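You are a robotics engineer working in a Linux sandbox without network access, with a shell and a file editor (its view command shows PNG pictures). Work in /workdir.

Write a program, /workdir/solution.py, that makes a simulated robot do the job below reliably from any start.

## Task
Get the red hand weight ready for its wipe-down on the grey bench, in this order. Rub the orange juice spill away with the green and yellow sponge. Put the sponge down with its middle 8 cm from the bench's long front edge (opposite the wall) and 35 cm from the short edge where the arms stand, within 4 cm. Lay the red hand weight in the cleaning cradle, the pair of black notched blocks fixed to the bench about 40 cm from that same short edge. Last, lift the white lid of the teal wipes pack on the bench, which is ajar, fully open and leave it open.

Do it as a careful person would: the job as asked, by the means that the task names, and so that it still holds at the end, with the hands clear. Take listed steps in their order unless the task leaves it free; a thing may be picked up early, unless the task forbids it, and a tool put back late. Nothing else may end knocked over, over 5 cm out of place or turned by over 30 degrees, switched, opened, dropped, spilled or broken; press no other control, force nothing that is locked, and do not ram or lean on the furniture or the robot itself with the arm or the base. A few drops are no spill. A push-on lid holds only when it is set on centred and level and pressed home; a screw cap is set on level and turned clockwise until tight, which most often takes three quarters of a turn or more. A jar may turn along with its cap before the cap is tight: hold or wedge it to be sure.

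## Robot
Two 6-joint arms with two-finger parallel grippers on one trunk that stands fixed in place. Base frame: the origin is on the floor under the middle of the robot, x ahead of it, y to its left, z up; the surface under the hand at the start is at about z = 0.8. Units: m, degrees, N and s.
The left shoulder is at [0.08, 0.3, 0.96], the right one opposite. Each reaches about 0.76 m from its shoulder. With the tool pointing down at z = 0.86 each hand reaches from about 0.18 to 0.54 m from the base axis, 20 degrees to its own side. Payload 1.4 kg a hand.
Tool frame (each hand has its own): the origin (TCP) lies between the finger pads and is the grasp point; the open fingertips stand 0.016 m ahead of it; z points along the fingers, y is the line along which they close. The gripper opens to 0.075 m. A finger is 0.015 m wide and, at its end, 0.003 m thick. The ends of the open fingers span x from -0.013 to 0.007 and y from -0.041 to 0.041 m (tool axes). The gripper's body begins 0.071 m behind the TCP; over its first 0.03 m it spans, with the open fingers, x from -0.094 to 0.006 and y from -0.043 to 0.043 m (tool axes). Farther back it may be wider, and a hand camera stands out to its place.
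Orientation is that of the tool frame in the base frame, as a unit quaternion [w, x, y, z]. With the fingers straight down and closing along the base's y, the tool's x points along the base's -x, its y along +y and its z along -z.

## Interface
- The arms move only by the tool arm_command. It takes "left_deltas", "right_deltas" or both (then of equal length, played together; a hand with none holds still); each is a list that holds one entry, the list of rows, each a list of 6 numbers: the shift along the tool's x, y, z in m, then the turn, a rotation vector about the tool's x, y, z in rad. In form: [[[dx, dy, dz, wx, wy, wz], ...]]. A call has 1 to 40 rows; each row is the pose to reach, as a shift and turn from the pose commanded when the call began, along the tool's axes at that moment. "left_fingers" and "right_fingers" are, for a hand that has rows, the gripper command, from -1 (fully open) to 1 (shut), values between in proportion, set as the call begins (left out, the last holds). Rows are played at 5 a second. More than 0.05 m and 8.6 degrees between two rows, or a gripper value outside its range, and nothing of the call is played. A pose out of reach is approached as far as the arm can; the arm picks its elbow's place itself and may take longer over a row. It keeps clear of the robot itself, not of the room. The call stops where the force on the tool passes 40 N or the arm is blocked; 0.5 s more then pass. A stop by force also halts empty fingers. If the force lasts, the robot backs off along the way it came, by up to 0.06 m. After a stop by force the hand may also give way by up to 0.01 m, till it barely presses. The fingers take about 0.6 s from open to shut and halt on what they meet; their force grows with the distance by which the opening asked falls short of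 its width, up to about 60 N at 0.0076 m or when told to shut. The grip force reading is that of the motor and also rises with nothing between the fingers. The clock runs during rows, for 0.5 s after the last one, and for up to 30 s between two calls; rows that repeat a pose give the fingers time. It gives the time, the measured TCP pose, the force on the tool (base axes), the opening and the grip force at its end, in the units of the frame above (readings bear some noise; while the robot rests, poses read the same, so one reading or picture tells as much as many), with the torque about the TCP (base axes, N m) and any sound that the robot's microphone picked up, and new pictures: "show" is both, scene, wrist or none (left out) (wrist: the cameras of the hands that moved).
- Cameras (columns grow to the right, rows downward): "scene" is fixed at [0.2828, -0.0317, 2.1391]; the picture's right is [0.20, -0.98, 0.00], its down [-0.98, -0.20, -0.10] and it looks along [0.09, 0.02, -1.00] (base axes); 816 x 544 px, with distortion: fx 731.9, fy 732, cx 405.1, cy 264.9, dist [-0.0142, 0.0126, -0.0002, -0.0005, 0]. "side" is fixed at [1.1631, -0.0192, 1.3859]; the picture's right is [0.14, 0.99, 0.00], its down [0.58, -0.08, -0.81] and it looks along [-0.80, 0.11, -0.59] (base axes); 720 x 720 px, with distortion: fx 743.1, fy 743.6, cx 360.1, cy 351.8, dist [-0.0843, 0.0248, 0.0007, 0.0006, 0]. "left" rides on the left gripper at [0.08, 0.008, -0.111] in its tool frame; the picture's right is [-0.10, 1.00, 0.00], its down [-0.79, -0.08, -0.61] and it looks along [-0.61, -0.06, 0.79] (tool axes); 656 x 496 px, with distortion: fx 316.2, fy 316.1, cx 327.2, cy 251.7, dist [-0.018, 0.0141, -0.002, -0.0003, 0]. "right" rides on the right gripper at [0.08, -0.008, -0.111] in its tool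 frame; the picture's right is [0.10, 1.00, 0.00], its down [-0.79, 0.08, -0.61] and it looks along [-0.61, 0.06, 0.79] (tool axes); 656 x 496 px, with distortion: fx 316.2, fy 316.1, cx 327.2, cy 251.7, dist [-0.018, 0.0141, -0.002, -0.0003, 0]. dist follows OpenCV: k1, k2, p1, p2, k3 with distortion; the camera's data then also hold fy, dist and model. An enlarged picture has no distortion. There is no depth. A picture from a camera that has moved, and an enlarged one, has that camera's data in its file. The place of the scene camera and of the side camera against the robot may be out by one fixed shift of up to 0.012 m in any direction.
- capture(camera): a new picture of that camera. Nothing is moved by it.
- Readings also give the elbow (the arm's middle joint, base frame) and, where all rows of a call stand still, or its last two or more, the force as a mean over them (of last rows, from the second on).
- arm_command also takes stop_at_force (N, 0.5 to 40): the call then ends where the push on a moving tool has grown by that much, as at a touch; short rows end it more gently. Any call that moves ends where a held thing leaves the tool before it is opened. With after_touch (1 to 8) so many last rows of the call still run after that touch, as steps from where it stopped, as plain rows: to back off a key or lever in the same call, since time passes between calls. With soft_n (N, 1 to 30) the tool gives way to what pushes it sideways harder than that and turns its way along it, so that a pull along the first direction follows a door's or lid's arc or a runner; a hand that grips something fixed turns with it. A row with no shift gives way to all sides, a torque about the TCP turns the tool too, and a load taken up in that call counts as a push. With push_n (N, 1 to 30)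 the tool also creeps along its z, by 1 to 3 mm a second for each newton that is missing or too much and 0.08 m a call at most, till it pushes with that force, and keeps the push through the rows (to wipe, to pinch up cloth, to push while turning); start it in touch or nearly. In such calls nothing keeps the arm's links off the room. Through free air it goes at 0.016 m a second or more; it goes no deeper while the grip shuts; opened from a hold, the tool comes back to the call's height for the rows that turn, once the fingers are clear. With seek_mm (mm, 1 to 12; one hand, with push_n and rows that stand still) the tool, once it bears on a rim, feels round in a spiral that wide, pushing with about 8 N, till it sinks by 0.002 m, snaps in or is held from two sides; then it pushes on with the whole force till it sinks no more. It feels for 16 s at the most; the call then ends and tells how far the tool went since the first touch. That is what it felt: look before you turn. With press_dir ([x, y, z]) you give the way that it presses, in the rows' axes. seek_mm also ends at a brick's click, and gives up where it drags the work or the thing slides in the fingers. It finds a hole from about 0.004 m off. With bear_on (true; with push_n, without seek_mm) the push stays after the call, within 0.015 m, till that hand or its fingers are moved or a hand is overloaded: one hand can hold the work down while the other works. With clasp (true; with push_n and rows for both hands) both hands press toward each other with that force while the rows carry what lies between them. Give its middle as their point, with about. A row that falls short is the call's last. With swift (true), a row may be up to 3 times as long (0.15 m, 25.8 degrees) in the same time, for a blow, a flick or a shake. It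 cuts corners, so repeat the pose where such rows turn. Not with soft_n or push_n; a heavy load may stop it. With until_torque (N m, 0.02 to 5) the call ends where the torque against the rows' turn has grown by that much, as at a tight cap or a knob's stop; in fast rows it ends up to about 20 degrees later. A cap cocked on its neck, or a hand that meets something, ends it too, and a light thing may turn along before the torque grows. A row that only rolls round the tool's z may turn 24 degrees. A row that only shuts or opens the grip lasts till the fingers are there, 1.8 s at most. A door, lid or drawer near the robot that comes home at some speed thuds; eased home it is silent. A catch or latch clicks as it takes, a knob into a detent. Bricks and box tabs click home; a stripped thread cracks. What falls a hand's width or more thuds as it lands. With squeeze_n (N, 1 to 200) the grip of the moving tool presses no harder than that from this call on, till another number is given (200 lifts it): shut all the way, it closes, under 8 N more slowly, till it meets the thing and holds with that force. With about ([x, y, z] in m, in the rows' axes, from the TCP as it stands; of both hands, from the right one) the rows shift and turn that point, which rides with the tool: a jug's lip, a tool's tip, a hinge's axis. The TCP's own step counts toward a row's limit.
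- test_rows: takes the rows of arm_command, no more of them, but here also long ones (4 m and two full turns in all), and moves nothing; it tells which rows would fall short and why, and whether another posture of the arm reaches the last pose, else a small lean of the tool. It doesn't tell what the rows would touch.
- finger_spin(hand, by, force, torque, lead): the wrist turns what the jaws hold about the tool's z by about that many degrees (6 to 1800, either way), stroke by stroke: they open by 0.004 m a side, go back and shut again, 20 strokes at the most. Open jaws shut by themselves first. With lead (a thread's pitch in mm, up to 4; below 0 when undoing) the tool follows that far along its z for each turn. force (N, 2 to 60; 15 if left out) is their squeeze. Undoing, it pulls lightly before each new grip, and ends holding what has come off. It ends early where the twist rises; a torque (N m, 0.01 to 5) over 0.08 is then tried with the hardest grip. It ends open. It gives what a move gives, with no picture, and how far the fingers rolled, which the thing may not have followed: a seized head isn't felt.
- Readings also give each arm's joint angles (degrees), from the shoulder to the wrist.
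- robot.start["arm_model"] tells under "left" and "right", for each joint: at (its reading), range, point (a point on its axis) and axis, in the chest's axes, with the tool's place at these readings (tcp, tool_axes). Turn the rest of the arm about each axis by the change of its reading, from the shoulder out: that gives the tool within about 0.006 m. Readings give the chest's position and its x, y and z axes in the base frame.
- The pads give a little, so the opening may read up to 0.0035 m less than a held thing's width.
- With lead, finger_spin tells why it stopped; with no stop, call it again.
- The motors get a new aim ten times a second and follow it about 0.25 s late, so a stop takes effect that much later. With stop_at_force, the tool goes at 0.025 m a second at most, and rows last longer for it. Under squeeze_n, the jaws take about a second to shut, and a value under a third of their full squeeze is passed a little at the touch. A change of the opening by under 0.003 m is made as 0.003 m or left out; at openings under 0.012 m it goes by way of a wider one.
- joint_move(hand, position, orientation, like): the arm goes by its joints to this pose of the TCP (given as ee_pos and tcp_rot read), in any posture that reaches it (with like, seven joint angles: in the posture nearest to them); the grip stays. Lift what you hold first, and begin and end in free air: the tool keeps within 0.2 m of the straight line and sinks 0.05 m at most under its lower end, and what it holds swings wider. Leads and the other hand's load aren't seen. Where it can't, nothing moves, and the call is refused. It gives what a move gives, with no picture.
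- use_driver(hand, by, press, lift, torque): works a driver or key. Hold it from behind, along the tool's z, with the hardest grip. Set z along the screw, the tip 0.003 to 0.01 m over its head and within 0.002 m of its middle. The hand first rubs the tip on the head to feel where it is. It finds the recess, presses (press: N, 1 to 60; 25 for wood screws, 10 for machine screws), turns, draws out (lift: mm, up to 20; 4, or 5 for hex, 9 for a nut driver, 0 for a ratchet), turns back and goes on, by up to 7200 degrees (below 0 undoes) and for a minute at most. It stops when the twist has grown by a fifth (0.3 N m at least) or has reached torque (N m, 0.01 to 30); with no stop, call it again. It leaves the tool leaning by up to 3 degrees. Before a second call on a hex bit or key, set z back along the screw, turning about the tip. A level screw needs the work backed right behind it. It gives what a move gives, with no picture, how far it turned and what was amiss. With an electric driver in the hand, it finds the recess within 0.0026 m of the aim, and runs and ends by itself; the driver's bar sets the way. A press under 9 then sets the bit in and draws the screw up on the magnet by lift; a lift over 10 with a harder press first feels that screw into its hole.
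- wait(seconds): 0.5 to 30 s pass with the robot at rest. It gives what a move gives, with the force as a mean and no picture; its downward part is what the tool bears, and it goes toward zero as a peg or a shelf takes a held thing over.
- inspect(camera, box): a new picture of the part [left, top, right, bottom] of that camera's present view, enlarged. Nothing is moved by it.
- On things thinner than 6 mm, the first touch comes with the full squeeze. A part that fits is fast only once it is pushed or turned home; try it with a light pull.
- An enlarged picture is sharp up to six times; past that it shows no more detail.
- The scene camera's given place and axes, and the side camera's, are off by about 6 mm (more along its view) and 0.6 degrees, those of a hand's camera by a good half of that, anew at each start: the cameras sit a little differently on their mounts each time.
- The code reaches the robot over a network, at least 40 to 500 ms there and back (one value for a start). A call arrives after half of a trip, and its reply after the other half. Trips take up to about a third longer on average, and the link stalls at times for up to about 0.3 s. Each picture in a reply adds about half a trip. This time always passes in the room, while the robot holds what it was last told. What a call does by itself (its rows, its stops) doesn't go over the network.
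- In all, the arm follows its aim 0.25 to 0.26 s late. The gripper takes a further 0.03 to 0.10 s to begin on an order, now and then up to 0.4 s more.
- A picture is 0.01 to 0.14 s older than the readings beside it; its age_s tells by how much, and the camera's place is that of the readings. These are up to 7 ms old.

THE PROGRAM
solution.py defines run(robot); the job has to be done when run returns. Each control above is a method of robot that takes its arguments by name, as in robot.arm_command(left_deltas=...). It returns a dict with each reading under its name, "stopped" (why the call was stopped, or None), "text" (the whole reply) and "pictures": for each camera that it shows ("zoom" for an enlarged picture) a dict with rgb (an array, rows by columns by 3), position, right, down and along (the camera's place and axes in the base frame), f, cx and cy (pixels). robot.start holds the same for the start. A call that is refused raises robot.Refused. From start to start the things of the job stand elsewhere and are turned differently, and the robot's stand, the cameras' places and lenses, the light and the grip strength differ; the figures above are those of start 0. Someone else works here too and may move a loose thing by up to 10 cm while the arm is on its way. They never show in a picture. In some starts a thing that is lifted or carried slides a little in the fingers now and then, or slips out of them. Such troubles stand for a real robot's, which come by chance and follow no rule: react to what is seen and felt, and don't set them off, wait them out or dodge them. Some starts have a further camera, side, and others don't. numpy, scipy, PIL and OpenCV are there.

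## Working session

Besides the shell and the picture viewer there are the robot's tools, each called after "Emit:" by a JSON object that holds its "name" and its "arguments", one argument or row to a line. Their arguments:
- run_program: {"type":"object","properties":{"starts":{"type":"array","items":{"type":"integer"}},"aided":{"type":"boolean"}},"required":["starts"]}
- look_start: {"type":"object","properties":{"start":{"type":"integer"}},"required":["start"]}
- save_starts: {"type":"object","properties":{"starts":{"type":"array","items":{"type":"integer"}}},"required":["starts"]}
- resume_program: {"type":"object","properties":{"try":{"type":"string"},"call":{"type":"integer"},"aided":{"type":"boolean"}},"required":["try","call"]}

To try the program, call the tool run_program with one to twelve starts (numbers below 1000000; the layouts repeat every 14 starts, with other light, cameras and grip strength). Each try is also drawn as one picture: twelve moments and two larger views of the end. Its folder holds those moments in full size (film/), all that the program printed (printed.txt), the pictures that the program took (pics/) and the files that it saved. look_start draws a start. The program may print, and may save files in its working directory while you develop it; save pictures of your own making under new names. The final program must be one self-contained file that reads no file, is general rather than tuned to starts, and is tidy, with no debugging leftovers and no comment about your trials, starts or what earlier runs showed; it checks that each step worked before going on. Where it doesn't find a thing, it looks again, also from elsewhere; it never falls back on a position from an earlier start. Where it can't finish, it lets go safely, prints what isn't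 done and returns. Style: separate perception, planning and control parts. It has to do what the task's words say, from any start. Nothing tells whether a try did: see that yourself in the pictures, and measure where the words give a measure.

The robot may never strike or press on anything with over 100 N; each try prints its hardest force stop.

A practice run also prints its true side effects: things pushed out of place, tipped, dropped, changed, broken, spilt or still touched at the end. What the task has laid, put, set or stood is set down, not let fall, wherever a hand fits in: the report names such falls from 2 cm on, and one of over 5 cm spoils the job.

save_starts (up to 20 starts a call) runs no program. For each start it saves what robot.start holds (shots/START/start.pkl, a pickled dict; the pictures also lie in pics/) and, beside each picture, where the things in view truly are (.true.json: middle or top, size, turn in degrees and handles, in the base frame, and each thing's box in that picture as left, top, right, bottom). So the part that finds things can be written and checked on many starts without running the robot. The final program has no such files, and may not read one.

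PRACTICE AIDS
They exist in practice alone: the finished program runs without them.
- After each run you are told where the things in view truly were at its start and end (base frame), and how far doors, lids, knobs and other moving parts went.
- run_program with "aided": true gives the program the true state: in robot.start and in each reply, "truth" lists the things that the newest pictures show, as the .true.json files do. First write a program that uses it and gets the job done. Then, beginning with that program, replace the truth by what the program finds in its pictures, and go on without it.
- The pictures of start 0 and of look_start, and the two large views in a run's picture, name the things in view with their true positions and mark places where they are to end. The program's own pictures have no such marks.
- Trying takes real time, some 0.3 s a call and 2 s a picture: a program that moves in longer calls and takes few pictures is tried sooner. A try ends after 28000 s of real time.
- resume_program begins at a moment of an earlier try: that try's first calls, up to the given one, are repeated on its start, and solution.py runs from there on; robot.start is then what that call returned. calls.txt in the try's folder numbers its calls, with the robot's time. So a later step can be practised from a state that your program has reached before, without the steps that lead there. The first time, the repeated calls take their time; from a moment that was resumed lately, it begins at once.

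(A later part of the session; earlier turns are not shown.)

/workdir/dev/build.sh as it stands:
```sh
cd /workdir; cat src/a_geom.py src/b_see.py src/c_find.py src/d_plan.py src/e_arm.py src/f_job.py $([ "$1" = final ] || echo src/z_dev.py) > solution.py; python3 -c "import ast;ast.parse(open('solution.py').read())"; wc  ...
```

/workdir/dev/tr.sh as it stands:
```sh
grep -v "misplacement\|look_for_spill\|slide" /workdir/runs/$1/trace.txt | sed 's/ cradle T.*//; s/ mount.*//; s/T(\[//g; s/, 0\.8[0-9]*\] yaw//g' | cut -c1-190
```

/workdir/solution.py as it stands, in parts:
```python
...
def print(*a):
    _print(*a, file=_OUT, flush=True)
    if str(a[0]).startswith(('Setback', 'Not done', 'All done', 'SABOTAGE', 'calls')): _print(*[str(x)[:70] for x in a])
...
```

```bash
cd /workdir; cat src/f_job.py; cat src/z_dev.py
```

```text
# ---------------------------------------------------------------- control: the job

class Job:
    """Looks, does the first step that is still open, and looks again, until all is done."""

    PARKS = {"left": tool_pose([0.3, 0.5, 1.0], 40, 20), "right": tool_pose([0.3, -0.3, 1.02], 0, 20)}
    LOOKOUTS = {"left": tool_pose([0.3, 0.24, 1.08], -25, 0), "right": tool_pose([0.3, -0.16, 1.08], 25, 0)}
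    MOST_TRIES, MOST_STAGINGS = 9, 5

    def __init__(self, robot):
        self.link = Link(robot)
        self.left, self.right = Arm(self.link, "left"), Arm(self.link, "right")
        self.cameras = [camera for camera in ("scene", "side") if camera in robot.start["pictures"]]
        self.scene, self.overview, self.stain, self.fallen = None, None, None, None
        self.wipes, self.stagings, self.lid_lifted = 0, 0, False
        self.steps = [("rub the spill away", self.use_sponge), ("put the sponge down at its place", self.use_sponge),
                      ("lay the weight in the cradle", self.cradle_weight), ("open the lid", self.open_lid)]
        self.to_do = self.steps

    # Looking

    def views(self):
        """Views of the whole bench, each from another place."""
        yield self.overview
        for camera in self.cameras[1:]:
            yield self.link.view(camera)
        for arm in (self.left, self.right):
            arm.go_high(self.LOOKOUTS[arm.side])
            view = arm.view()
            arm.go_high(self.PARKS[arm.side])
            yield view

    def close_view(self, point, radius):
        return self.link.close_view(self.cameras[0], point, radius)

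    def survey(self):
        """Finds the things anew, with the arms out of the way, and gives those that can't be found."""
        self.overview, things = self.link.view(self.cameras[0]), {}
        for view in self.views():
            if self.scene is None:
                cradle = find_cradle(view)
                bench = None if cradle is None else find_bench(view, cradle)
                if bench is None:
                    continue
                self.scene = Scene(bench, cradle, {}, NO_POINTS)
            for shape in LOOSE:
                T = None if shape in things else find(view, shape, self.scene.space())
                if T is not None:
                    things[shape] = facing_arms(T) if shape is PACK else borne_by(self.scene.cradle, T) if shape is WEIGHT else T
            if len(things) == len(LOOSE):
                break
        if self.scene is None:
            raise Setback("not found: the bench with its cradle")
        self.scene.things = things
        return [shape for shape in LOOSE if shape not in things]

    def look_for_spill(self):
        """Looks over the whole bench until the juice is found; once it has been wiped, closely at what is left."""
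        scene = self.scene
        covered = [part for shape, T in scene.things.items() for part in shape.at(T)]
        covered.append(np.vstack([apply(lid_pose(scene.things[PACK], angle), LID) for angle in (0, scene.lid)]))
        covered += [apply(arm.pose, np.vstack([hand_points(arm.width), arm.load_points()]))
                    for arm in (self.left, self.right) if arm.held]
        if self.stain is None:
            for view in self.views():
                scene.spill = find_spill(view, scene.in_work_area, covered)
                if len(scene.spill):
                    self.stain = scene.spill
                    return
            raise Setback("not found: spill")
        if self.wipes:
            view = self.close_view(self.stain.mean(axis=0), 0.13)
            scene.spill = find_spill(view, lambda point: near_patch(self.stain, point, 0.025), covered)
            if self.wipes > 4 and len(scene.spill) and np.ptp(scene.spill, axis=0).max() < 0.012:
                scene.spill = NO_POINTS

    def take_stock(self):
        """Gets the hands out of the way, looks at everything, and keeps the steps that are not done.

        What has merely fallen into its place doesn't count as set down there."""
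        for arm in (self.left, self.right):
            self.let_go(arm)
        lost, scene = self.survey(), self.scene
        if not lost:
            self.look_for_spill()
        if self.lid_lifted and PACK not in lost:
            scene.lid = measure_lid(self.close_view(apply(scene.things[PACK], HINGE), 0.11), scene.things[PACK])
        doubtful = [*lost, self.fallen]
        done = [self.wipes and not len(scene.spill), SPONGE not in doubtful and scene.sponge_is_placed(),
                WEIGHT not in doubtful and scene.weight_is_seated(), scene.lid > LID_OPEN - 5]
        self.to_do = [step for step, is_done in zip(self.steps, done) if not is_done]
        if lost:
            raise Setback("not found: " + ", ".join(shape.name for shape in lost))

    def sight(self, arm, shape):
        """Makes sure that nothing has been moved, and then finds the hand's true place against a thing."""
        view = self.link.view(self.cameras[0])
        for other, T in self.scene.things.items():
            if has_moved(self.overview, view, other, T):
                raise Setback(f"the {other.name} has been moved")
        return arm.sight(shape, self.scene.things[shape])

    # Moving

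    def approach(self, arm, shape, plan, make_plan):
        """Brings the open hand to just short of a plan's first pose, looking and planning again on the way.

        An arm's first look can change much; if the plan turns out far harder than it seemed, the step is begun anew."""
        least = LEAST_EASE if arm.model.error.any() else max(LEAST_EASE, min(plan.ease, GOOD_EASE) - GAIN)
        is_near = False
        for changes_left in (2, 1, 0):
            if plan.ease < least or is_near:
                break
            arm.set_fingers(max(plan.opening, AROUND_HANDLE))
            arm.travel(far_view(plan.poses[0]), self.scene)
            self.sight(arm, shape)
            newer = make_plan()
            is_near = newer.ease > least and abs(arm.model.reach(far_view(newer.poses[0]))[0] - arm.posture).max() < 30
            if changes_left or is_near or newer.ease < least:
                plan = newer
        if plan.ease < least:
            raise Setback(f"the {shape.name} is hard to reach")
        for _ in range(3):
            arm.settle(near_view(plan.poses[0]))
            if self.sight(arm, shape) < 0.006:
                break
        if abs(arm.width - plan.opening) > 0.005:
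            arm.set_fingers(plan.opening)
        return plan

    def straddle_sponge(self, arm, plan):
        """The open fingers barely clear the sponge, so they are centred just over it, and drawn back if one lands on it."""
        for _ in range(3):
            arm.settle(plan.entry, 0.008)
            self.sight(arm, SPONGE)
            arm.settle(plan.entry, 0.008, within=0.0015)
            arm.follow(plan.poses[:1], 0.006)
            if arm.sees_unmoved(SPONGE, self.scene.things[SPONGE]):
                return

    def grasp(self, arm, shape, plan):
        if shape is SPONGE:
            self.straddle_sponge(arm, plan)
        else:
            arm.settle(plan.entry, 0.008)
        arm.settle(plan.poses[0], 0.008)
        arm.set_fingers(ON_SPONGE if shape is SPONGE else SHUT)
        if not arm.grips or shape is WEIGHT and arm.width > 0.035:
            arm.set_fingers(plan.opening)
            arm.follow([near_view(plan.poses[0])])
            raise Setback(f"the {shape.name} is not well in the fingers")
        arm.held, arm.hold, arm.taken_at = shape, plan.hold, plan.poses[0]
        self.scene = self.scene.without(shape)

    def set_down(self, arm, place, press):
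        arm.carry(place, self.scene, press)
        arm.check_landed(place)

    def bring_weight(self, arm, make_plan):
        """Takes the weight to where the plan wants it, still holding it there; gives the tool's pose."""
        plan = self.approach(arm, WEIGHT, make_plan(), make_plan)
        self.grasp(arm, WEIGHT, plan)
        self.set_down(arm, plan.poses[1], press=1)
        return plan.poses[1]

    def stage_weight(self, ease, next_plan, sweeps):
        """Lays the weight elsewhere, clear of one of the sweeps, if that makes the next plan easier than it is now."""
        giver, best = None, Plan(max(ease + GAIN, LEAST_EASE))
        for arm in (self.left, self.right) if sweeps and self.stagings < self.MOST_STAGINGS else ():
            plan = plan_staging(arm.model, self.right.model, self.scene, sweeps, next_plan)
            if plan.ease > best.ease:
                giver, best = arm, plan
                if best.ease > GOOD_EASE:
                    break
        if giver:
            self.stagings += 1
            self.bring_weight(giver, lambda: plan_weight_move(giver.model, self.scene, giver.posture, best.poses[0]))
            giver.release()
        return giver is not None

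    def let_go(self, arm):
        """Sets what the hand still holds back where it came from, or else straight down, and gets the arm out of the way."""
        if arm.held:
            if arm.grips and not self.attempt(lambda: self.set_down(arm, arm.taken_at, press=1)) and arm.grips:
                below = above(arm.pose, BENCH_Z + arm.held.rest - (arm.pose @ arm.hold)[2, 3])
                self.attempt(lambda: arm.drive(*arm.landing(arm.pose, below, 1)))
            if not arm.grips:
                self.fallen = arm.held
            arm.release()
        arm.go_high(self.PARKS[arm.side])

    # The steps

    def use_sponge(self):
        """Wipes up what is left of the juice and puts the sponge at its goal, or first makes that possible."""
        arm = self.left

        def make_plan(scene=self.scene):
            return plan_sponge(arm.model, scene, arm.posture)

        plan = make_plan()
        if plan.ease < GOOD_EASE:
            sweeps = sponge_sweeps(arm.model, self.scene, arm.posture, max(plan.ease, 0) + GAIN)
            if self.stage_weight(plan.ease, make_plan, sweeps):
                return
        plan = self.approach(arm, SPONGE, plan, make_plan)
        if plan.hold is None:
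            self.push_sponge(arm, plan.poses)
            return
        self.grasp(arm, SPONGE, plan)
        place = plan_sponge_put(arm.model, self.scene, arm.hold, self.scene.sponge_goal()).poses[0]
        for press in (4, 6, 8):
            if len(self.scene.spill):
                self.wipe(arm, press)
            arm.carry(place, self.scene)
            arm.check_grip()
            self.look_for_spill()
            if not len(self.scene.spill):
                break
        arm.drive(*arm.landing(arm.pose, place, 1.5))
        arm.check_landed(place)
        arm.release()

    @staticmethod
    def push_sponge(arm, poses):
        arm.set_fingers(SHUT)
        arm.follow([above(poses[0], 0.025)])
        arm.settle(poses[0])
        arm.follow(poses[1:], pace=0.006)
        arm.follow([above(backed(arm.pose, 0.02), 0.04)])

    def wipe(self, arm, press):
        poses = plan_wipe(arm.model, self.scene, arm.hold, self.wipes).poses
        self.set_down(arm, poses[0], press)
        self.wipes += 1
        for start, *_, end in np.split(np.array(poses), 3):
            arm.slide([start, end, start], press)
            arm.check_grip()

    def cradle_weight(self):
        """Lays the weight in the cradle, and before letting go mends how far along it lies."""
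        arm, seat = self.right, self.scene.cradle @ SEAT

        def make_plan(scene=self.scene):
            return plan_weight_grasp(arm.model, scene, arm.posture)

        ease = make_plan().ease
        if ease < GOOD_EASE and self.stage_weight(ease, make_plan, [(1, NO_POINTS)]):
            return
        place = self.bring_weight(arm, make_plan)
        free_end = -seat[:3, 0] * np.sign(seat[:3, 0] @ place[:3, 0])
        for _ in range(2):
            hand = apply(arm.pose, hand_points(arm.width))
            overhang = measure_overhang(self.close_view(seat[:3, 3], 0.13), seat, free_end, hand)
            if overhang is None or not 0.009 < abs(overhang) < 0.04:
                break
            place = shifted(place, -overhang * free_end)
            self.set_down(arm, place, press=1)
        arm.release()

    def open_lid(self):
        """Swings the lid over, and presses it on until the fingers meet its stop."""
        arm = max((self.right, self.left), key=lambda arm: plan_lid(arm.model, self.scene).ease)
        plan = plan_lid(arm.model, self.scene)
        if plan.ease < 0:
            raise Setback("the lid can't be reached")
        view, entry, *arc = plan.poses
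        arm.set_fingers(SHUT)
        arm.travel(view, self.scene)
        for _ in range(3):
            if self.sight(arm, PACK) < 0.008:
                break
            arm.settle(view)
        arm.settle(entry)
        arm.settle(arc[0], 0.008)
        self.lid_lifted = True
        arm.follow(arc[1:], pace=0.006)
        for sunk in np.arange(0.008, 0.036, 0.007):
            arm.follow([above(arc[-1], -sunk)], pace=0.005)
            if arm.pose[2, 3] > arc[-1][2, 3] - sunk + 0.008:
                break
        arm.follow([above(backed(arm.pose, 0.03), 0.035)])

    # The whole

    def attempt(self, action):
        try:
            action()
        except (Setback, self.link.robot.Refused) as setback:
            print("Setback:", setback)
            return False
        return True

    def run(self):
        tries = collections.Counter()
        while any(self.attempt(self.take_stock) for _ in range(3)) and self.to_do:
            name, step = self.to_do[0]
            tries[name] += 1
            if tries[name] > self.MOST_TRIES:
                break
            self.fallen = None
            self.attempt(step)
        print("Not done: " + "; ".join(name for name, _ in self.to_do) if self.to_do else "All done.")


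def run(robot):
    Job(robot).run()


# ---- development logging
import pickle, time, traceback
LOG = []
_OUT = open('trace.txt', 'w')
_print = print
def print(*a):
    _print(*a, file=_OUT, flush=True)
    if str(a[0]).startswith(('Setback', 'Not done', 'All done', 'SABOTAGE', 'calls')): _print(*[str(x)[:70] for x in a])
STATE = {'n': 0, 'truth': {}}
def _fmt(v):
    if isinstance(v, np.ndarray):
        if v.shape == (4, 4): return f"T({(v[:3,3]).round(3).tolist()} yaw {yaw_of(v):.0f})"
        return str(v.round(4).tolist()) if v.size < 8 else f"arr{v.shape}"
    if isinstance(v, Plan): return f"Plan({v.ease:.2f} t{v.tilt} l{v.lean}{' turn' if v.then else ''})"
    if isinstance(v, Shape): return v.name
    if isinstance(v, Arm): return v.side
    if isinstance(v, float): return f"{v:.3f}"
    return str(v) if isinstance(v, (int, str, bool, type(None))) else '.'
def _trace(cls, name, show):
    f = getattr(cls, name)
    def g(self, *a, **k):
        if show == 'pre': print(f"[{STATE['n']}|{self.link.readings['clock']:.0f}s] {name}", *map(_fmt, a))
        r = f(self, *a, **k)
        if show != 'pre': print(f"   [{STATE['n']}] {name}", show(self, a, r))
        return r
    setattr(cls, name, g)
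def _arm(x): return f"p {x.pose[:3,3].round(3)} F {x.reading('wrist_force')} w {x.width} g {x.reading('finger_force')}"
def _err(x): return f"err {(x.model.error[:3]*1000).round(1)} {np.degrees(x.model.error[3:]).round(1)}"
def _off(x, T): d = difference(T, x.pose); return f"off {(d[:3]*1000).round(1)} {np.degrees(d[3:]).round(1)}"
for _n in ('bring_weight', 'use_sponge', 'wipe', 'cradle_weight', 'open_lid'): _trace(Job, _n, 'pre')
def _survey(s, a, r):
    return ' '.join(f"{k.name} {_fmt(v)}" for k, v in s.scene.things.items()) + f" cradle {_fmt(s.scene.cradle)} goal {s.scene.sponge_goal()[:2].round(3)}"
_trace(Job, 'survey', _survey)
_trace(Job, 'look_for_spill', lambda s, a, r: (np.ptp(s.scene.spill, axis=0)[:2].round(3), s.scene.spill.mean(axis=0)[:2].round(3)) if len(s.scene.spill) else 'clean')
_trace(Job, 'approach', lambda s, a, r: f"{_fmt(r)} q {a[0].model.reach(r.poses[0])[0].round()} tilt {math.degrees(math.acos(-r.poses[0][2,2])):.0f}")
_trace(Job, 'grasp', lambda s, a, r: f"{_arm(a[0])} {_off(a[0], a[2].poses[0])}")
_trace(Arm, 'check_landed', lambda s, a, r: f"{_arm(s)} {_off(s, a[0])} q {s.posture.round()}")
_trace(Arm, 'sight', lambda s, a, r: f"{_err(s)} mount {(s.mount[:3,3]*1000).round(1)} bias {s.bias.round(1)}")
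_trace(Arm, 'misplacement', lambda s, a, r: f"{None if r is None else ((r[:3]*1000).round(1), np.degrees(r[3:]).round(1))} tips {(apply(inverse(a[1]) @ s.pose, [[0, s.width/2, .016], [0, -s.width/2, .016]])*1000).round(1).tolist()}")
def _loud(f):
    def g(*a, **k):
        r = f(*a, **k); print(f"   [{STATE['n']}] {f.__name__}", r); return r
    return g
measure_lid, measure_overhang = _loud(measure_lid), _loud(measure_overhang)
_trace(Arm, 'slide', lambda s, a, r: f"{_arm(s)} {_off(s, a[0][-1])}")
_register = register
def register(view, tool, width, shape, T, doubt):
    r = _register(view, tool, width, shape, T, doubt)
    if r is None: print('   register failed')
    LOG.append(dict(kind='reg', n=STATE['n'], tool=tool, width=width, shape=shape.name, T=T, frame=view.frame, step=r, doubt=doubt))
    return r
_call = Link.call
def call(self, control, **k):
    r = _call(self, control, **k); STATE['n'] += 1
    if r.get('stopped'): print('   STOP', STATE['n'], r['stopped'][:150])
    for key in r:
        if 'reach' in key or 'sound' in key: print('   NOTE', STATE['n'], key, str(r[key])[:200])
    LOG.append(dict(kind=control, n=STATE['n'], args=k, pictures=r.get('pictures'), truth=r.get('truth'), text=r.get('text'), read={a: b for a, b in self.readings.items() if a not in ('pictures', 'truth', 'text', 'arm_model')}))
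    return r
Link.call = call
_send = Arm.send
def send(self, targets, opening=None):
    r = _send(self, targets, opening)
    LOG.append(dict(kind='send', n=STATE['n'], side=self.side, aim=self.aim, read=self.read_pose, held=self.held and self.held.name, F=self.reading('wrist_force'), M=self.reading('wrist_torque'), error=self.model.error, last=[self.model.solve(T)[0] for T in targets], load=self.force, bias=self.bias))
    return r
Arm.send = send
_run = run
def run(robot):
    t0 = time.time()
    if 'left' not in robot.start.get('pictures', {}):
        pics = {}
        for cam in ('scene', 'side', 'left', 'right'):
            try: pics.update(robot.capture(camera=cam)['pictures'])
            except robot.Refused: pass
        robot.start['pictures'] = pics
    try: _run(robot)
    except Exception: traceback.print_exc()
    print('calls', STATE['n'], 'real', round(time.time() - t0))
    pickle.dump(LOG, open('log.pkl', 'wb'))
```

```bash
cd /workdir; sh dev/tr.sh 036_start151 | cut -c1-200 | head -90
```

```text
   [3] survey sponge 0.521, 0.129 175) weight 0.441, 0.281 102) pack 0.48, -0.043 90)
[3|6s] use_sponge
   [7] sight err [ 3.5 -5.1  1.3] [-2.  -7.2  0.1]
Setback: the sponge is hard to reach
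   [9] survey sponge 0.521, 0.129 175) weight 0.441, 0.281 102) pack 0.48, -0.044 90)
[9|26s] use_sponge
[9|26s] bring_weight left .
   [13] sight err [-4.6 16.   6.9] [ 0.1 -6.2  0.2]
   [16] sight err [-3.1 14.5  3.7] [ 1.  -5.4  0.2]
   [16] approach Plan(0.96 t35 l0) q [ 4. 34. 99. 47. 35. 80.] tilt 35
   [19] grasp p [0.44  0.282 0.825] F [0.1, 0.9, 1.7] w 0.0291 g 50.2 off [-0.1 -0.1 -3.1] [-0.   0.1 -0.1]
   [20] check_landed p [0.403 0.236 0.826] F [-1.1, 0.2, -2.6] w 0.0291 g 49.8 off [-4.8 -1.7 -2. ] [-0.3  1.2 -0.3] q [ -2.  30. 106.  47.  36.  84.]
   [25] survey sponge 0.521, 0.129 175) weight 0.403, 0.231 93) pack 0.479, -0.044 90)
[25|70s] use_sponge
[25|70s] bring_weight left .
   [29] sight err [-1.8 11.3  4.3] [ 0.3 -5.6  0.4]
   [32] sight err [-1.9 10.   4.3] [ 0.  -5.7  0.3]
   [32] approach Plan(0.98 t26 l0) q [ -7.  29. 105.  47.  26.  80.] tilt 26
   [35] grasp p [0.403 0.231 0.826] F [-1.1, 0.2, 2.3] w 0.0289 g 50.2 off [-0.5 -1.1 -2.1] [ 0.2  0.  -0. ]
   [36] check_landed p [0.403 0.235 0.827] F [-4.6, -1.4, -3.5] w 0.0289 g 50.3 off [-5.5 -2.1 -0.6] [ 0.4  1.1 -0.3] q [ -7.  29. 104.  49.  26.  80.]
   [41] survey sponge 0.521, 0.129 175) weight 0.402, 0.235 92) pack 0.48, -0.044 90)
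[41|121s] use_sponge
   [45] sight err [ 2.8 -4.1  7.2] [-1.5 -6.3  0.3]
   [48] sight err [ 0.6 -3.7 10.7] [-1.9 -6.4 -0.2]
   [48] approach Plan(0.28 t0.0 l0.0) q [-24.  31. 115.  -7. -14. -14.] tilt 50
   [51] sight err [-5.9 -2.8 14.7] [-1.4 -5.2  2.2]
   register failed
   [57] sight err [-4.8 -0.3 15.2] [-1.1 -5.2  1.9]
   [63] grasp p [0.501 0.131 0.824] F [-1.9, 0.1, 2.3] w 0.0393 g 7.7 off [2.5 0.  0.9] [-0.1 -0.6  0. ]
[63|181s] wipe left 4
   [64] check_landed p [0.637 0.237 0.821] F [0.0, -0.2, 5.5] w 0.0394 g 7.5 off [-2.   1.5 -2.5] [0.3 0.2 0.1] q [-6. 51. 81.  4.  1.  2.]
   [70] check_landed p [0.654 0.264 0.824] F [-0.3, -0.2, 3.5] w 0.0393 g 7.8 off [-1.5  0.4  0.6] [ 0.1 -0.1  0.1] q [-3. 54. 75.  7.  1.  2.]
   [75] survey sponge 0.679, 0.268 176) weight 0.402, 0.235 92) pack 0.48, -0.044 90)
[76|226s] cradle_weight
[76|226s] bring_weight left .
   [80] sight err [-1.1 12.2  3.4] [-0.  -5.3  0.4]
   [83] sight err [-1.9  9.9  4.6] [-0.1 -5.6  0.3]
   [83] approach Plan(0.97 t26 l0) q [ -6.  28. 106.  47.  26.  81.] tilt 26
   [86] grasp p [0.401 0.236 0.827] F [0.3, 1.6, 2.5] w 0.0291 g 49.9 off [-0.5  0.1 -1.2] [0.1 0.4 0.4]
   [87] check_landed p [0.387 0.145 0.829] F [-3.2, -1.1, -1.3] w 0.029 g 49.9 off [-6.4 -2.5  0.9] [ 0.2  1.1 -0.2] q [-20.  34.  97.  55.  28.  89.]
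   [92] survey sponge 0.679, 0.268 176) weight 0.388, 0.139 71) pack 0.48, -0.044 90)
[93|282s] cradle_weight
[93|282s] bring_weight right .
   [97] sight err [-7.3  4.6  1.2] [-0.3  0.1 -4. ]
   [100] sight err [-7.6  4.6  2.4] [-0.3 -0.1 -4. ]
   [100] approach Plan(0.65 t35 l6) q [ 48.  50.  72.  28. -20. -19.] tilt 35
   [103] grasp p [0.389 0.139 0.827] F [-3.8, -5.2, 0.4] w 0.0289 g 50.0 off [ 1.   1.5 -0.4] [-0.2 -0.2  0. ]
   [104] check_landed p [ 0.729 -0.06   0.834] F [-6.6, -2.3, 1.7] w 0.0289 g 49.7 off [-0.9 -1.6  2.9] [-0.9 -0.6  0.7] q [ 17.  72.  51.  -1. -25. -83.]
   [105] measure_overhang -0.006082191335059415
   [110] survey sponge 0.679, 0.268 176) weight 0.734, -0.064 91) pack 0.48, -0.044 90)
[111|331s] open_lid
   [115] sight err [ 1.  17.3  5. ] [ 2.7 -0.4 -5.9]
   [118] sight err [ 0.1 17.3  4.9] [ 2.9 -0.4 -5.6]
   [126] survey sponge 0.679, 0.268 176) weight 0.734, -0.064 91) pack 0.482, -0.044 90)
   [128] measure_lid 150.0
All done.
calls 128 real 872
```

```bash
cd /workdir; sh dev/build.sh final; python3 - <<'E'
import ast,re,collections
src=open('solution.py').read()
t=ast.parse(src)
names=set()
for n in ast.walk(t):
    if isinstance(n,(ast.FunctionDef,ast.ClassDef)): names.add(n.name)
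    if isinstance(n,ast.Assign):
        for x in n.targets:
            for y in ast.walk(x):
                if isinstance(y,ast.Name): names.add(y.id)
                if isinstance(y,ast.Attribute): names.add(y.attr)
    if isinstance(n,ast.arg): names.add(n.arg)
    if isinstance(n,ast.AnnAssign): names.add(n.target.id)
for nm in sorted(names):
    c=len(re.findall(r'\b'+re.escape(nm)+r'\b',src))
    if c<2: print('once',nm)
# unused args / locals per function
for f in ast.walk(t):
    if isinstance(f,ast.FunctionDef):
        loads={n.id for n in ast.walk(f) if isinstance(n,ast.Name) and isinstance(n.ctx,ast.Load)}
        st={n.id for n in ast.walk(f) if isinstance(n,ast.Name) and isinstance(n.ctx,ast.Store)}|{a.arg for a in f.args.args}
        u=st-loads-{'_'}
        if u: print(f.name,u)
L=[len(l) for l in src.splitlines()]
print(collections.Counter((x//10)*10 for x in L if x>=120))
for i,l in enumerate(src.splitlines(),1):
    if len(l)>125: print(i,len(l))
E
```

```text
1571 solution.py
Counter({120: 43, 130: 7})
212 126
406 126
510 135
517 126
524 126
543 126
679 126
713 131
740 129
798 128
802 127
803 130
902 128
964 127
973 126
1000 126
1017 130
1148 132
1162 136
1209 132
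1313 129
```

```bash
cd /workdir; for f in a_geom b_see c_find d_plan e_arm f_job; do awk -v f=$f 'length($0)>120 {print f":"NR":"$0}' src/$f.py; done; cat dev/sub.py
```

```text
a_geom:109:        self.upper, self.fore, self.drop = (np.linalg.norm(b - a) for a, b in ((p[1], p[3]), (p[3], p[4]), (p[4], wrist)))
b_see:27:            maps = cv2.initUndistortRectifyMap(K, np.array(picture["dist"], float), None, K, rgb.shape[1::-1], cv2.CV_32FC1)
b_see:45:        rays = np.concatenate([(pixels - self.centre) / self.focal, np.ones_like(pixels[..., :1])], -1) @ self.frame[:3, :3].T
c_find:118:    pieces = [(mask, footprint(view, mask, BENCH_Z + 0.025)[0]) for mask in blobs(colour_mask(view, shape) & inside, 100)]
c_find:141:    green, way = pixels_of(view.mask("green") & inside), np.diff(view.project(apply(T, [[0, 0, 0], [0, 0, 0.01]])), axis=0)[0]
c_find:195:    """Points round the juice on the bench, with its glint; none if it is clean. covered: parts that stand in the way."""
c_find:202:    return np.vstack([rim for rim in rims if np.linalg.norm(rim.mean(axis=0) - rims[0].mean(axis=0)) < 0.1] + [NO_POINTS])
c_find:217:    """How far the weight's end lies beyond its place at T, along the unit vector way; None if the hand hides that end."""
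c_find:245:        contrast = np.clip(sample(brightness, pixels + 2 * normals) - sample(brightness, pixels - 2 * normals), -0.1, 0.6).mean(axis=1)
c_find:252:    parts = [grid([-0.1, 0.012], [side * (width / 2 - 0.008), side * (width / 2 + 0.04)], [-0.08, 0.022]) for side in (1, -1)]
c_find:259:    """The pieces of the thing's colour that lie mostly within so many pixels of where it is expected, without thin strips."""
c_find:278:    Outline points far from the silhouette lose their say stage by stage; a fit counts by how much of the silhouette shows."""
d_plan:40:        return lies_flat(self.things[SPONGE]) and np.linalg.norm(self.things[SPONGE][:3, 3] - self.sponge_goal()) < 0.024
d_plan:94:        beyond = abs(points @ self.frames[:, :3, :3].transpose(0, 2, 1) + self.frames[:, None, :3, 3]) - self.halves[:, None]
d_plan:99:    """What stands on the bench. The parts beyond the job count as cluttered, and the lid, which a touch shuts, as larger."""
d_plan:105:        parts.append((half @ pose([0, *NOTCH[1]], rot("x", 28)), grid([0.061 * side, 0.105 * side], [0, 0.042], [-0.015, 0])))
d_plan:114:    """Points far behind the fingertips need more room, as the hand's angle is uncertain; the tips may graze the bench."""
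d_plan:134:    return np.r_[0, np.cumsum(np.maximum(np.linalg.norm(steps[:, :3], axis=1), np.linalg.norm(steps[:, 3:], axis=1) / 8))]
d_plan:139:    for pan, wrist in itertools.product(((0, 1), (0.2, 1), (0.4, 1), (0.6, 1), (0, 0.6)), ((0, 1), (0, 0.6), (0, 0.35), (0.4, 1))):
d_plan:166:    path = min(paths, key=lambda path: np.gradient(way_along(arm, path)) @ list(map(hazard, path))) if len(load) else next(paths)
d_plan:168:    allowed = np.maximum(lack(start) - 0.25 * way, lack(end) - 0.25 * (way[-1] - way)).clip(-0.003, margin - 0.008) + 0.003
d_plan:188:    return place, backed(place, 0.02), backed(place, 0.04), near_view(place), above(place, HOVER / 2), above(place, HOVER)
d_plan:224:    for turn, (overlap, cost) in itertools.product(range(-56, 57, 8), {0.042: 0, 0.025: 0.15, 0.015: 0.3, 0.005: 0.45}.items()):
d_plan:228:        lanes = (low[0] + high[0]) / 2 + np.array([0, 1, -1]) * max((high[0] - low[0]) / 2 - 0.045 + min(overlap, 0.02), 0.003)
d_plan:229:        poses = [frame @ pose([x, y, 0]) @ grip for x in lanes for y in np.linspace(high[1] + 0.042, low[1] + 0.024 - overlap, 6)]
d_plan:283:            poses += [pivot @ tool_pose(rot("z", -end * a) @ touch, -end * a / 2, tilt) for a in np.linspace(0, angle, 8)]
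d_plan:328:    plans = [plan_sponge(arm, bare, posture, {tilt: later}) for tilt, later in sponge_tilts(arm, bare).items() if later > least]
d_plan:350:    """The easiest of these ways for a weight taken with that lean, preferring one that lays it on a flat of its heads."""
d_plan:390:    """Poses for the weight on bare bench, as plans: the easier, the clearer of one of the sweeps and the less behind the pack.
d_plan:399:    for middle, turn in sorted(itertools.product(middles[room.clearance(middles) > 0.03], (0, 18, -18, 36, -36, 60, -60, 90)),
d_plan:403:        if room.clearance(points).min() > 0.02 and all(scene.on_bench(corner, 0.008) for corner in points[[0, 1, -2, -1]]):
d_plan:412:    """A new pose for the weight, clear of one of the sweeps and, if it can be, where the taker can bring it to the cradle.
d_plan:426:    return replace(best, ease=min(best.ease, next_plan(scene.with_thing(WEIGHT, best.poses[0])).ease)) if best.poses else best
d_plan:443:        arc = [backed(tool_pose(tip, heading, swing), 0.016) for tip, swing in zip(tips, np.linspace(tilt, last_tilt, len(tips)))]
e_arm:48:    """One arm. Its joints are springs with friction, so each is aimed beyond its goal by what load and friction take."""
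e_arm:126:                aim = np.clip(goal + model.sag(goal, leg.force) + lead + self.bias, model.low + [1, 1, 12, 1, 1, 1], model.high - 1)
e_arm:140:        stopped = self.send([model.forward(q) for q in np.column_stack([np.interp(marks, way, joint) for joint in np.transpose(aims)])])
e_arm:184:        The weight pulls the arm so far off its aim that it counts as blocked when it stands still, so all is one call."""
e_arm:187:        rise = model.line([self.pose, above(self.pose, max(0.0, BENCH_Z + self.held.rest + HOVER - (self.pose @ self.hold)[2, 3]))])
e_arm:188:        legs = [Leg([self.posture], 0.03, load), Leg(rise, 0.012, load), Leg(self.route(scene, rise[-1], over), 0.018, load)]
f_job:51:                    things[shape] = facing_arms(T) if shape is PACK else borne_by(self.scene.cradle, T) if shape is WEIGHT else T
f_job:134:        """The open fingers barely clear the sponge, so they are centred just over it, and drawn back if one lands on it."""
f_job:184:        """Sets what the hand still holds back where it came from, or else straight down, and gets the arm out of the way."""
def sub(f, *pairs):
    f='/workdir/src/'+f+'.py'; s=open(f).read()
    for a,b in pairs:
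        assert s.count(a)==1,(f,a,s.count(a))
        s=s.replace(a,b)
    open(f,'w').write(s)
```

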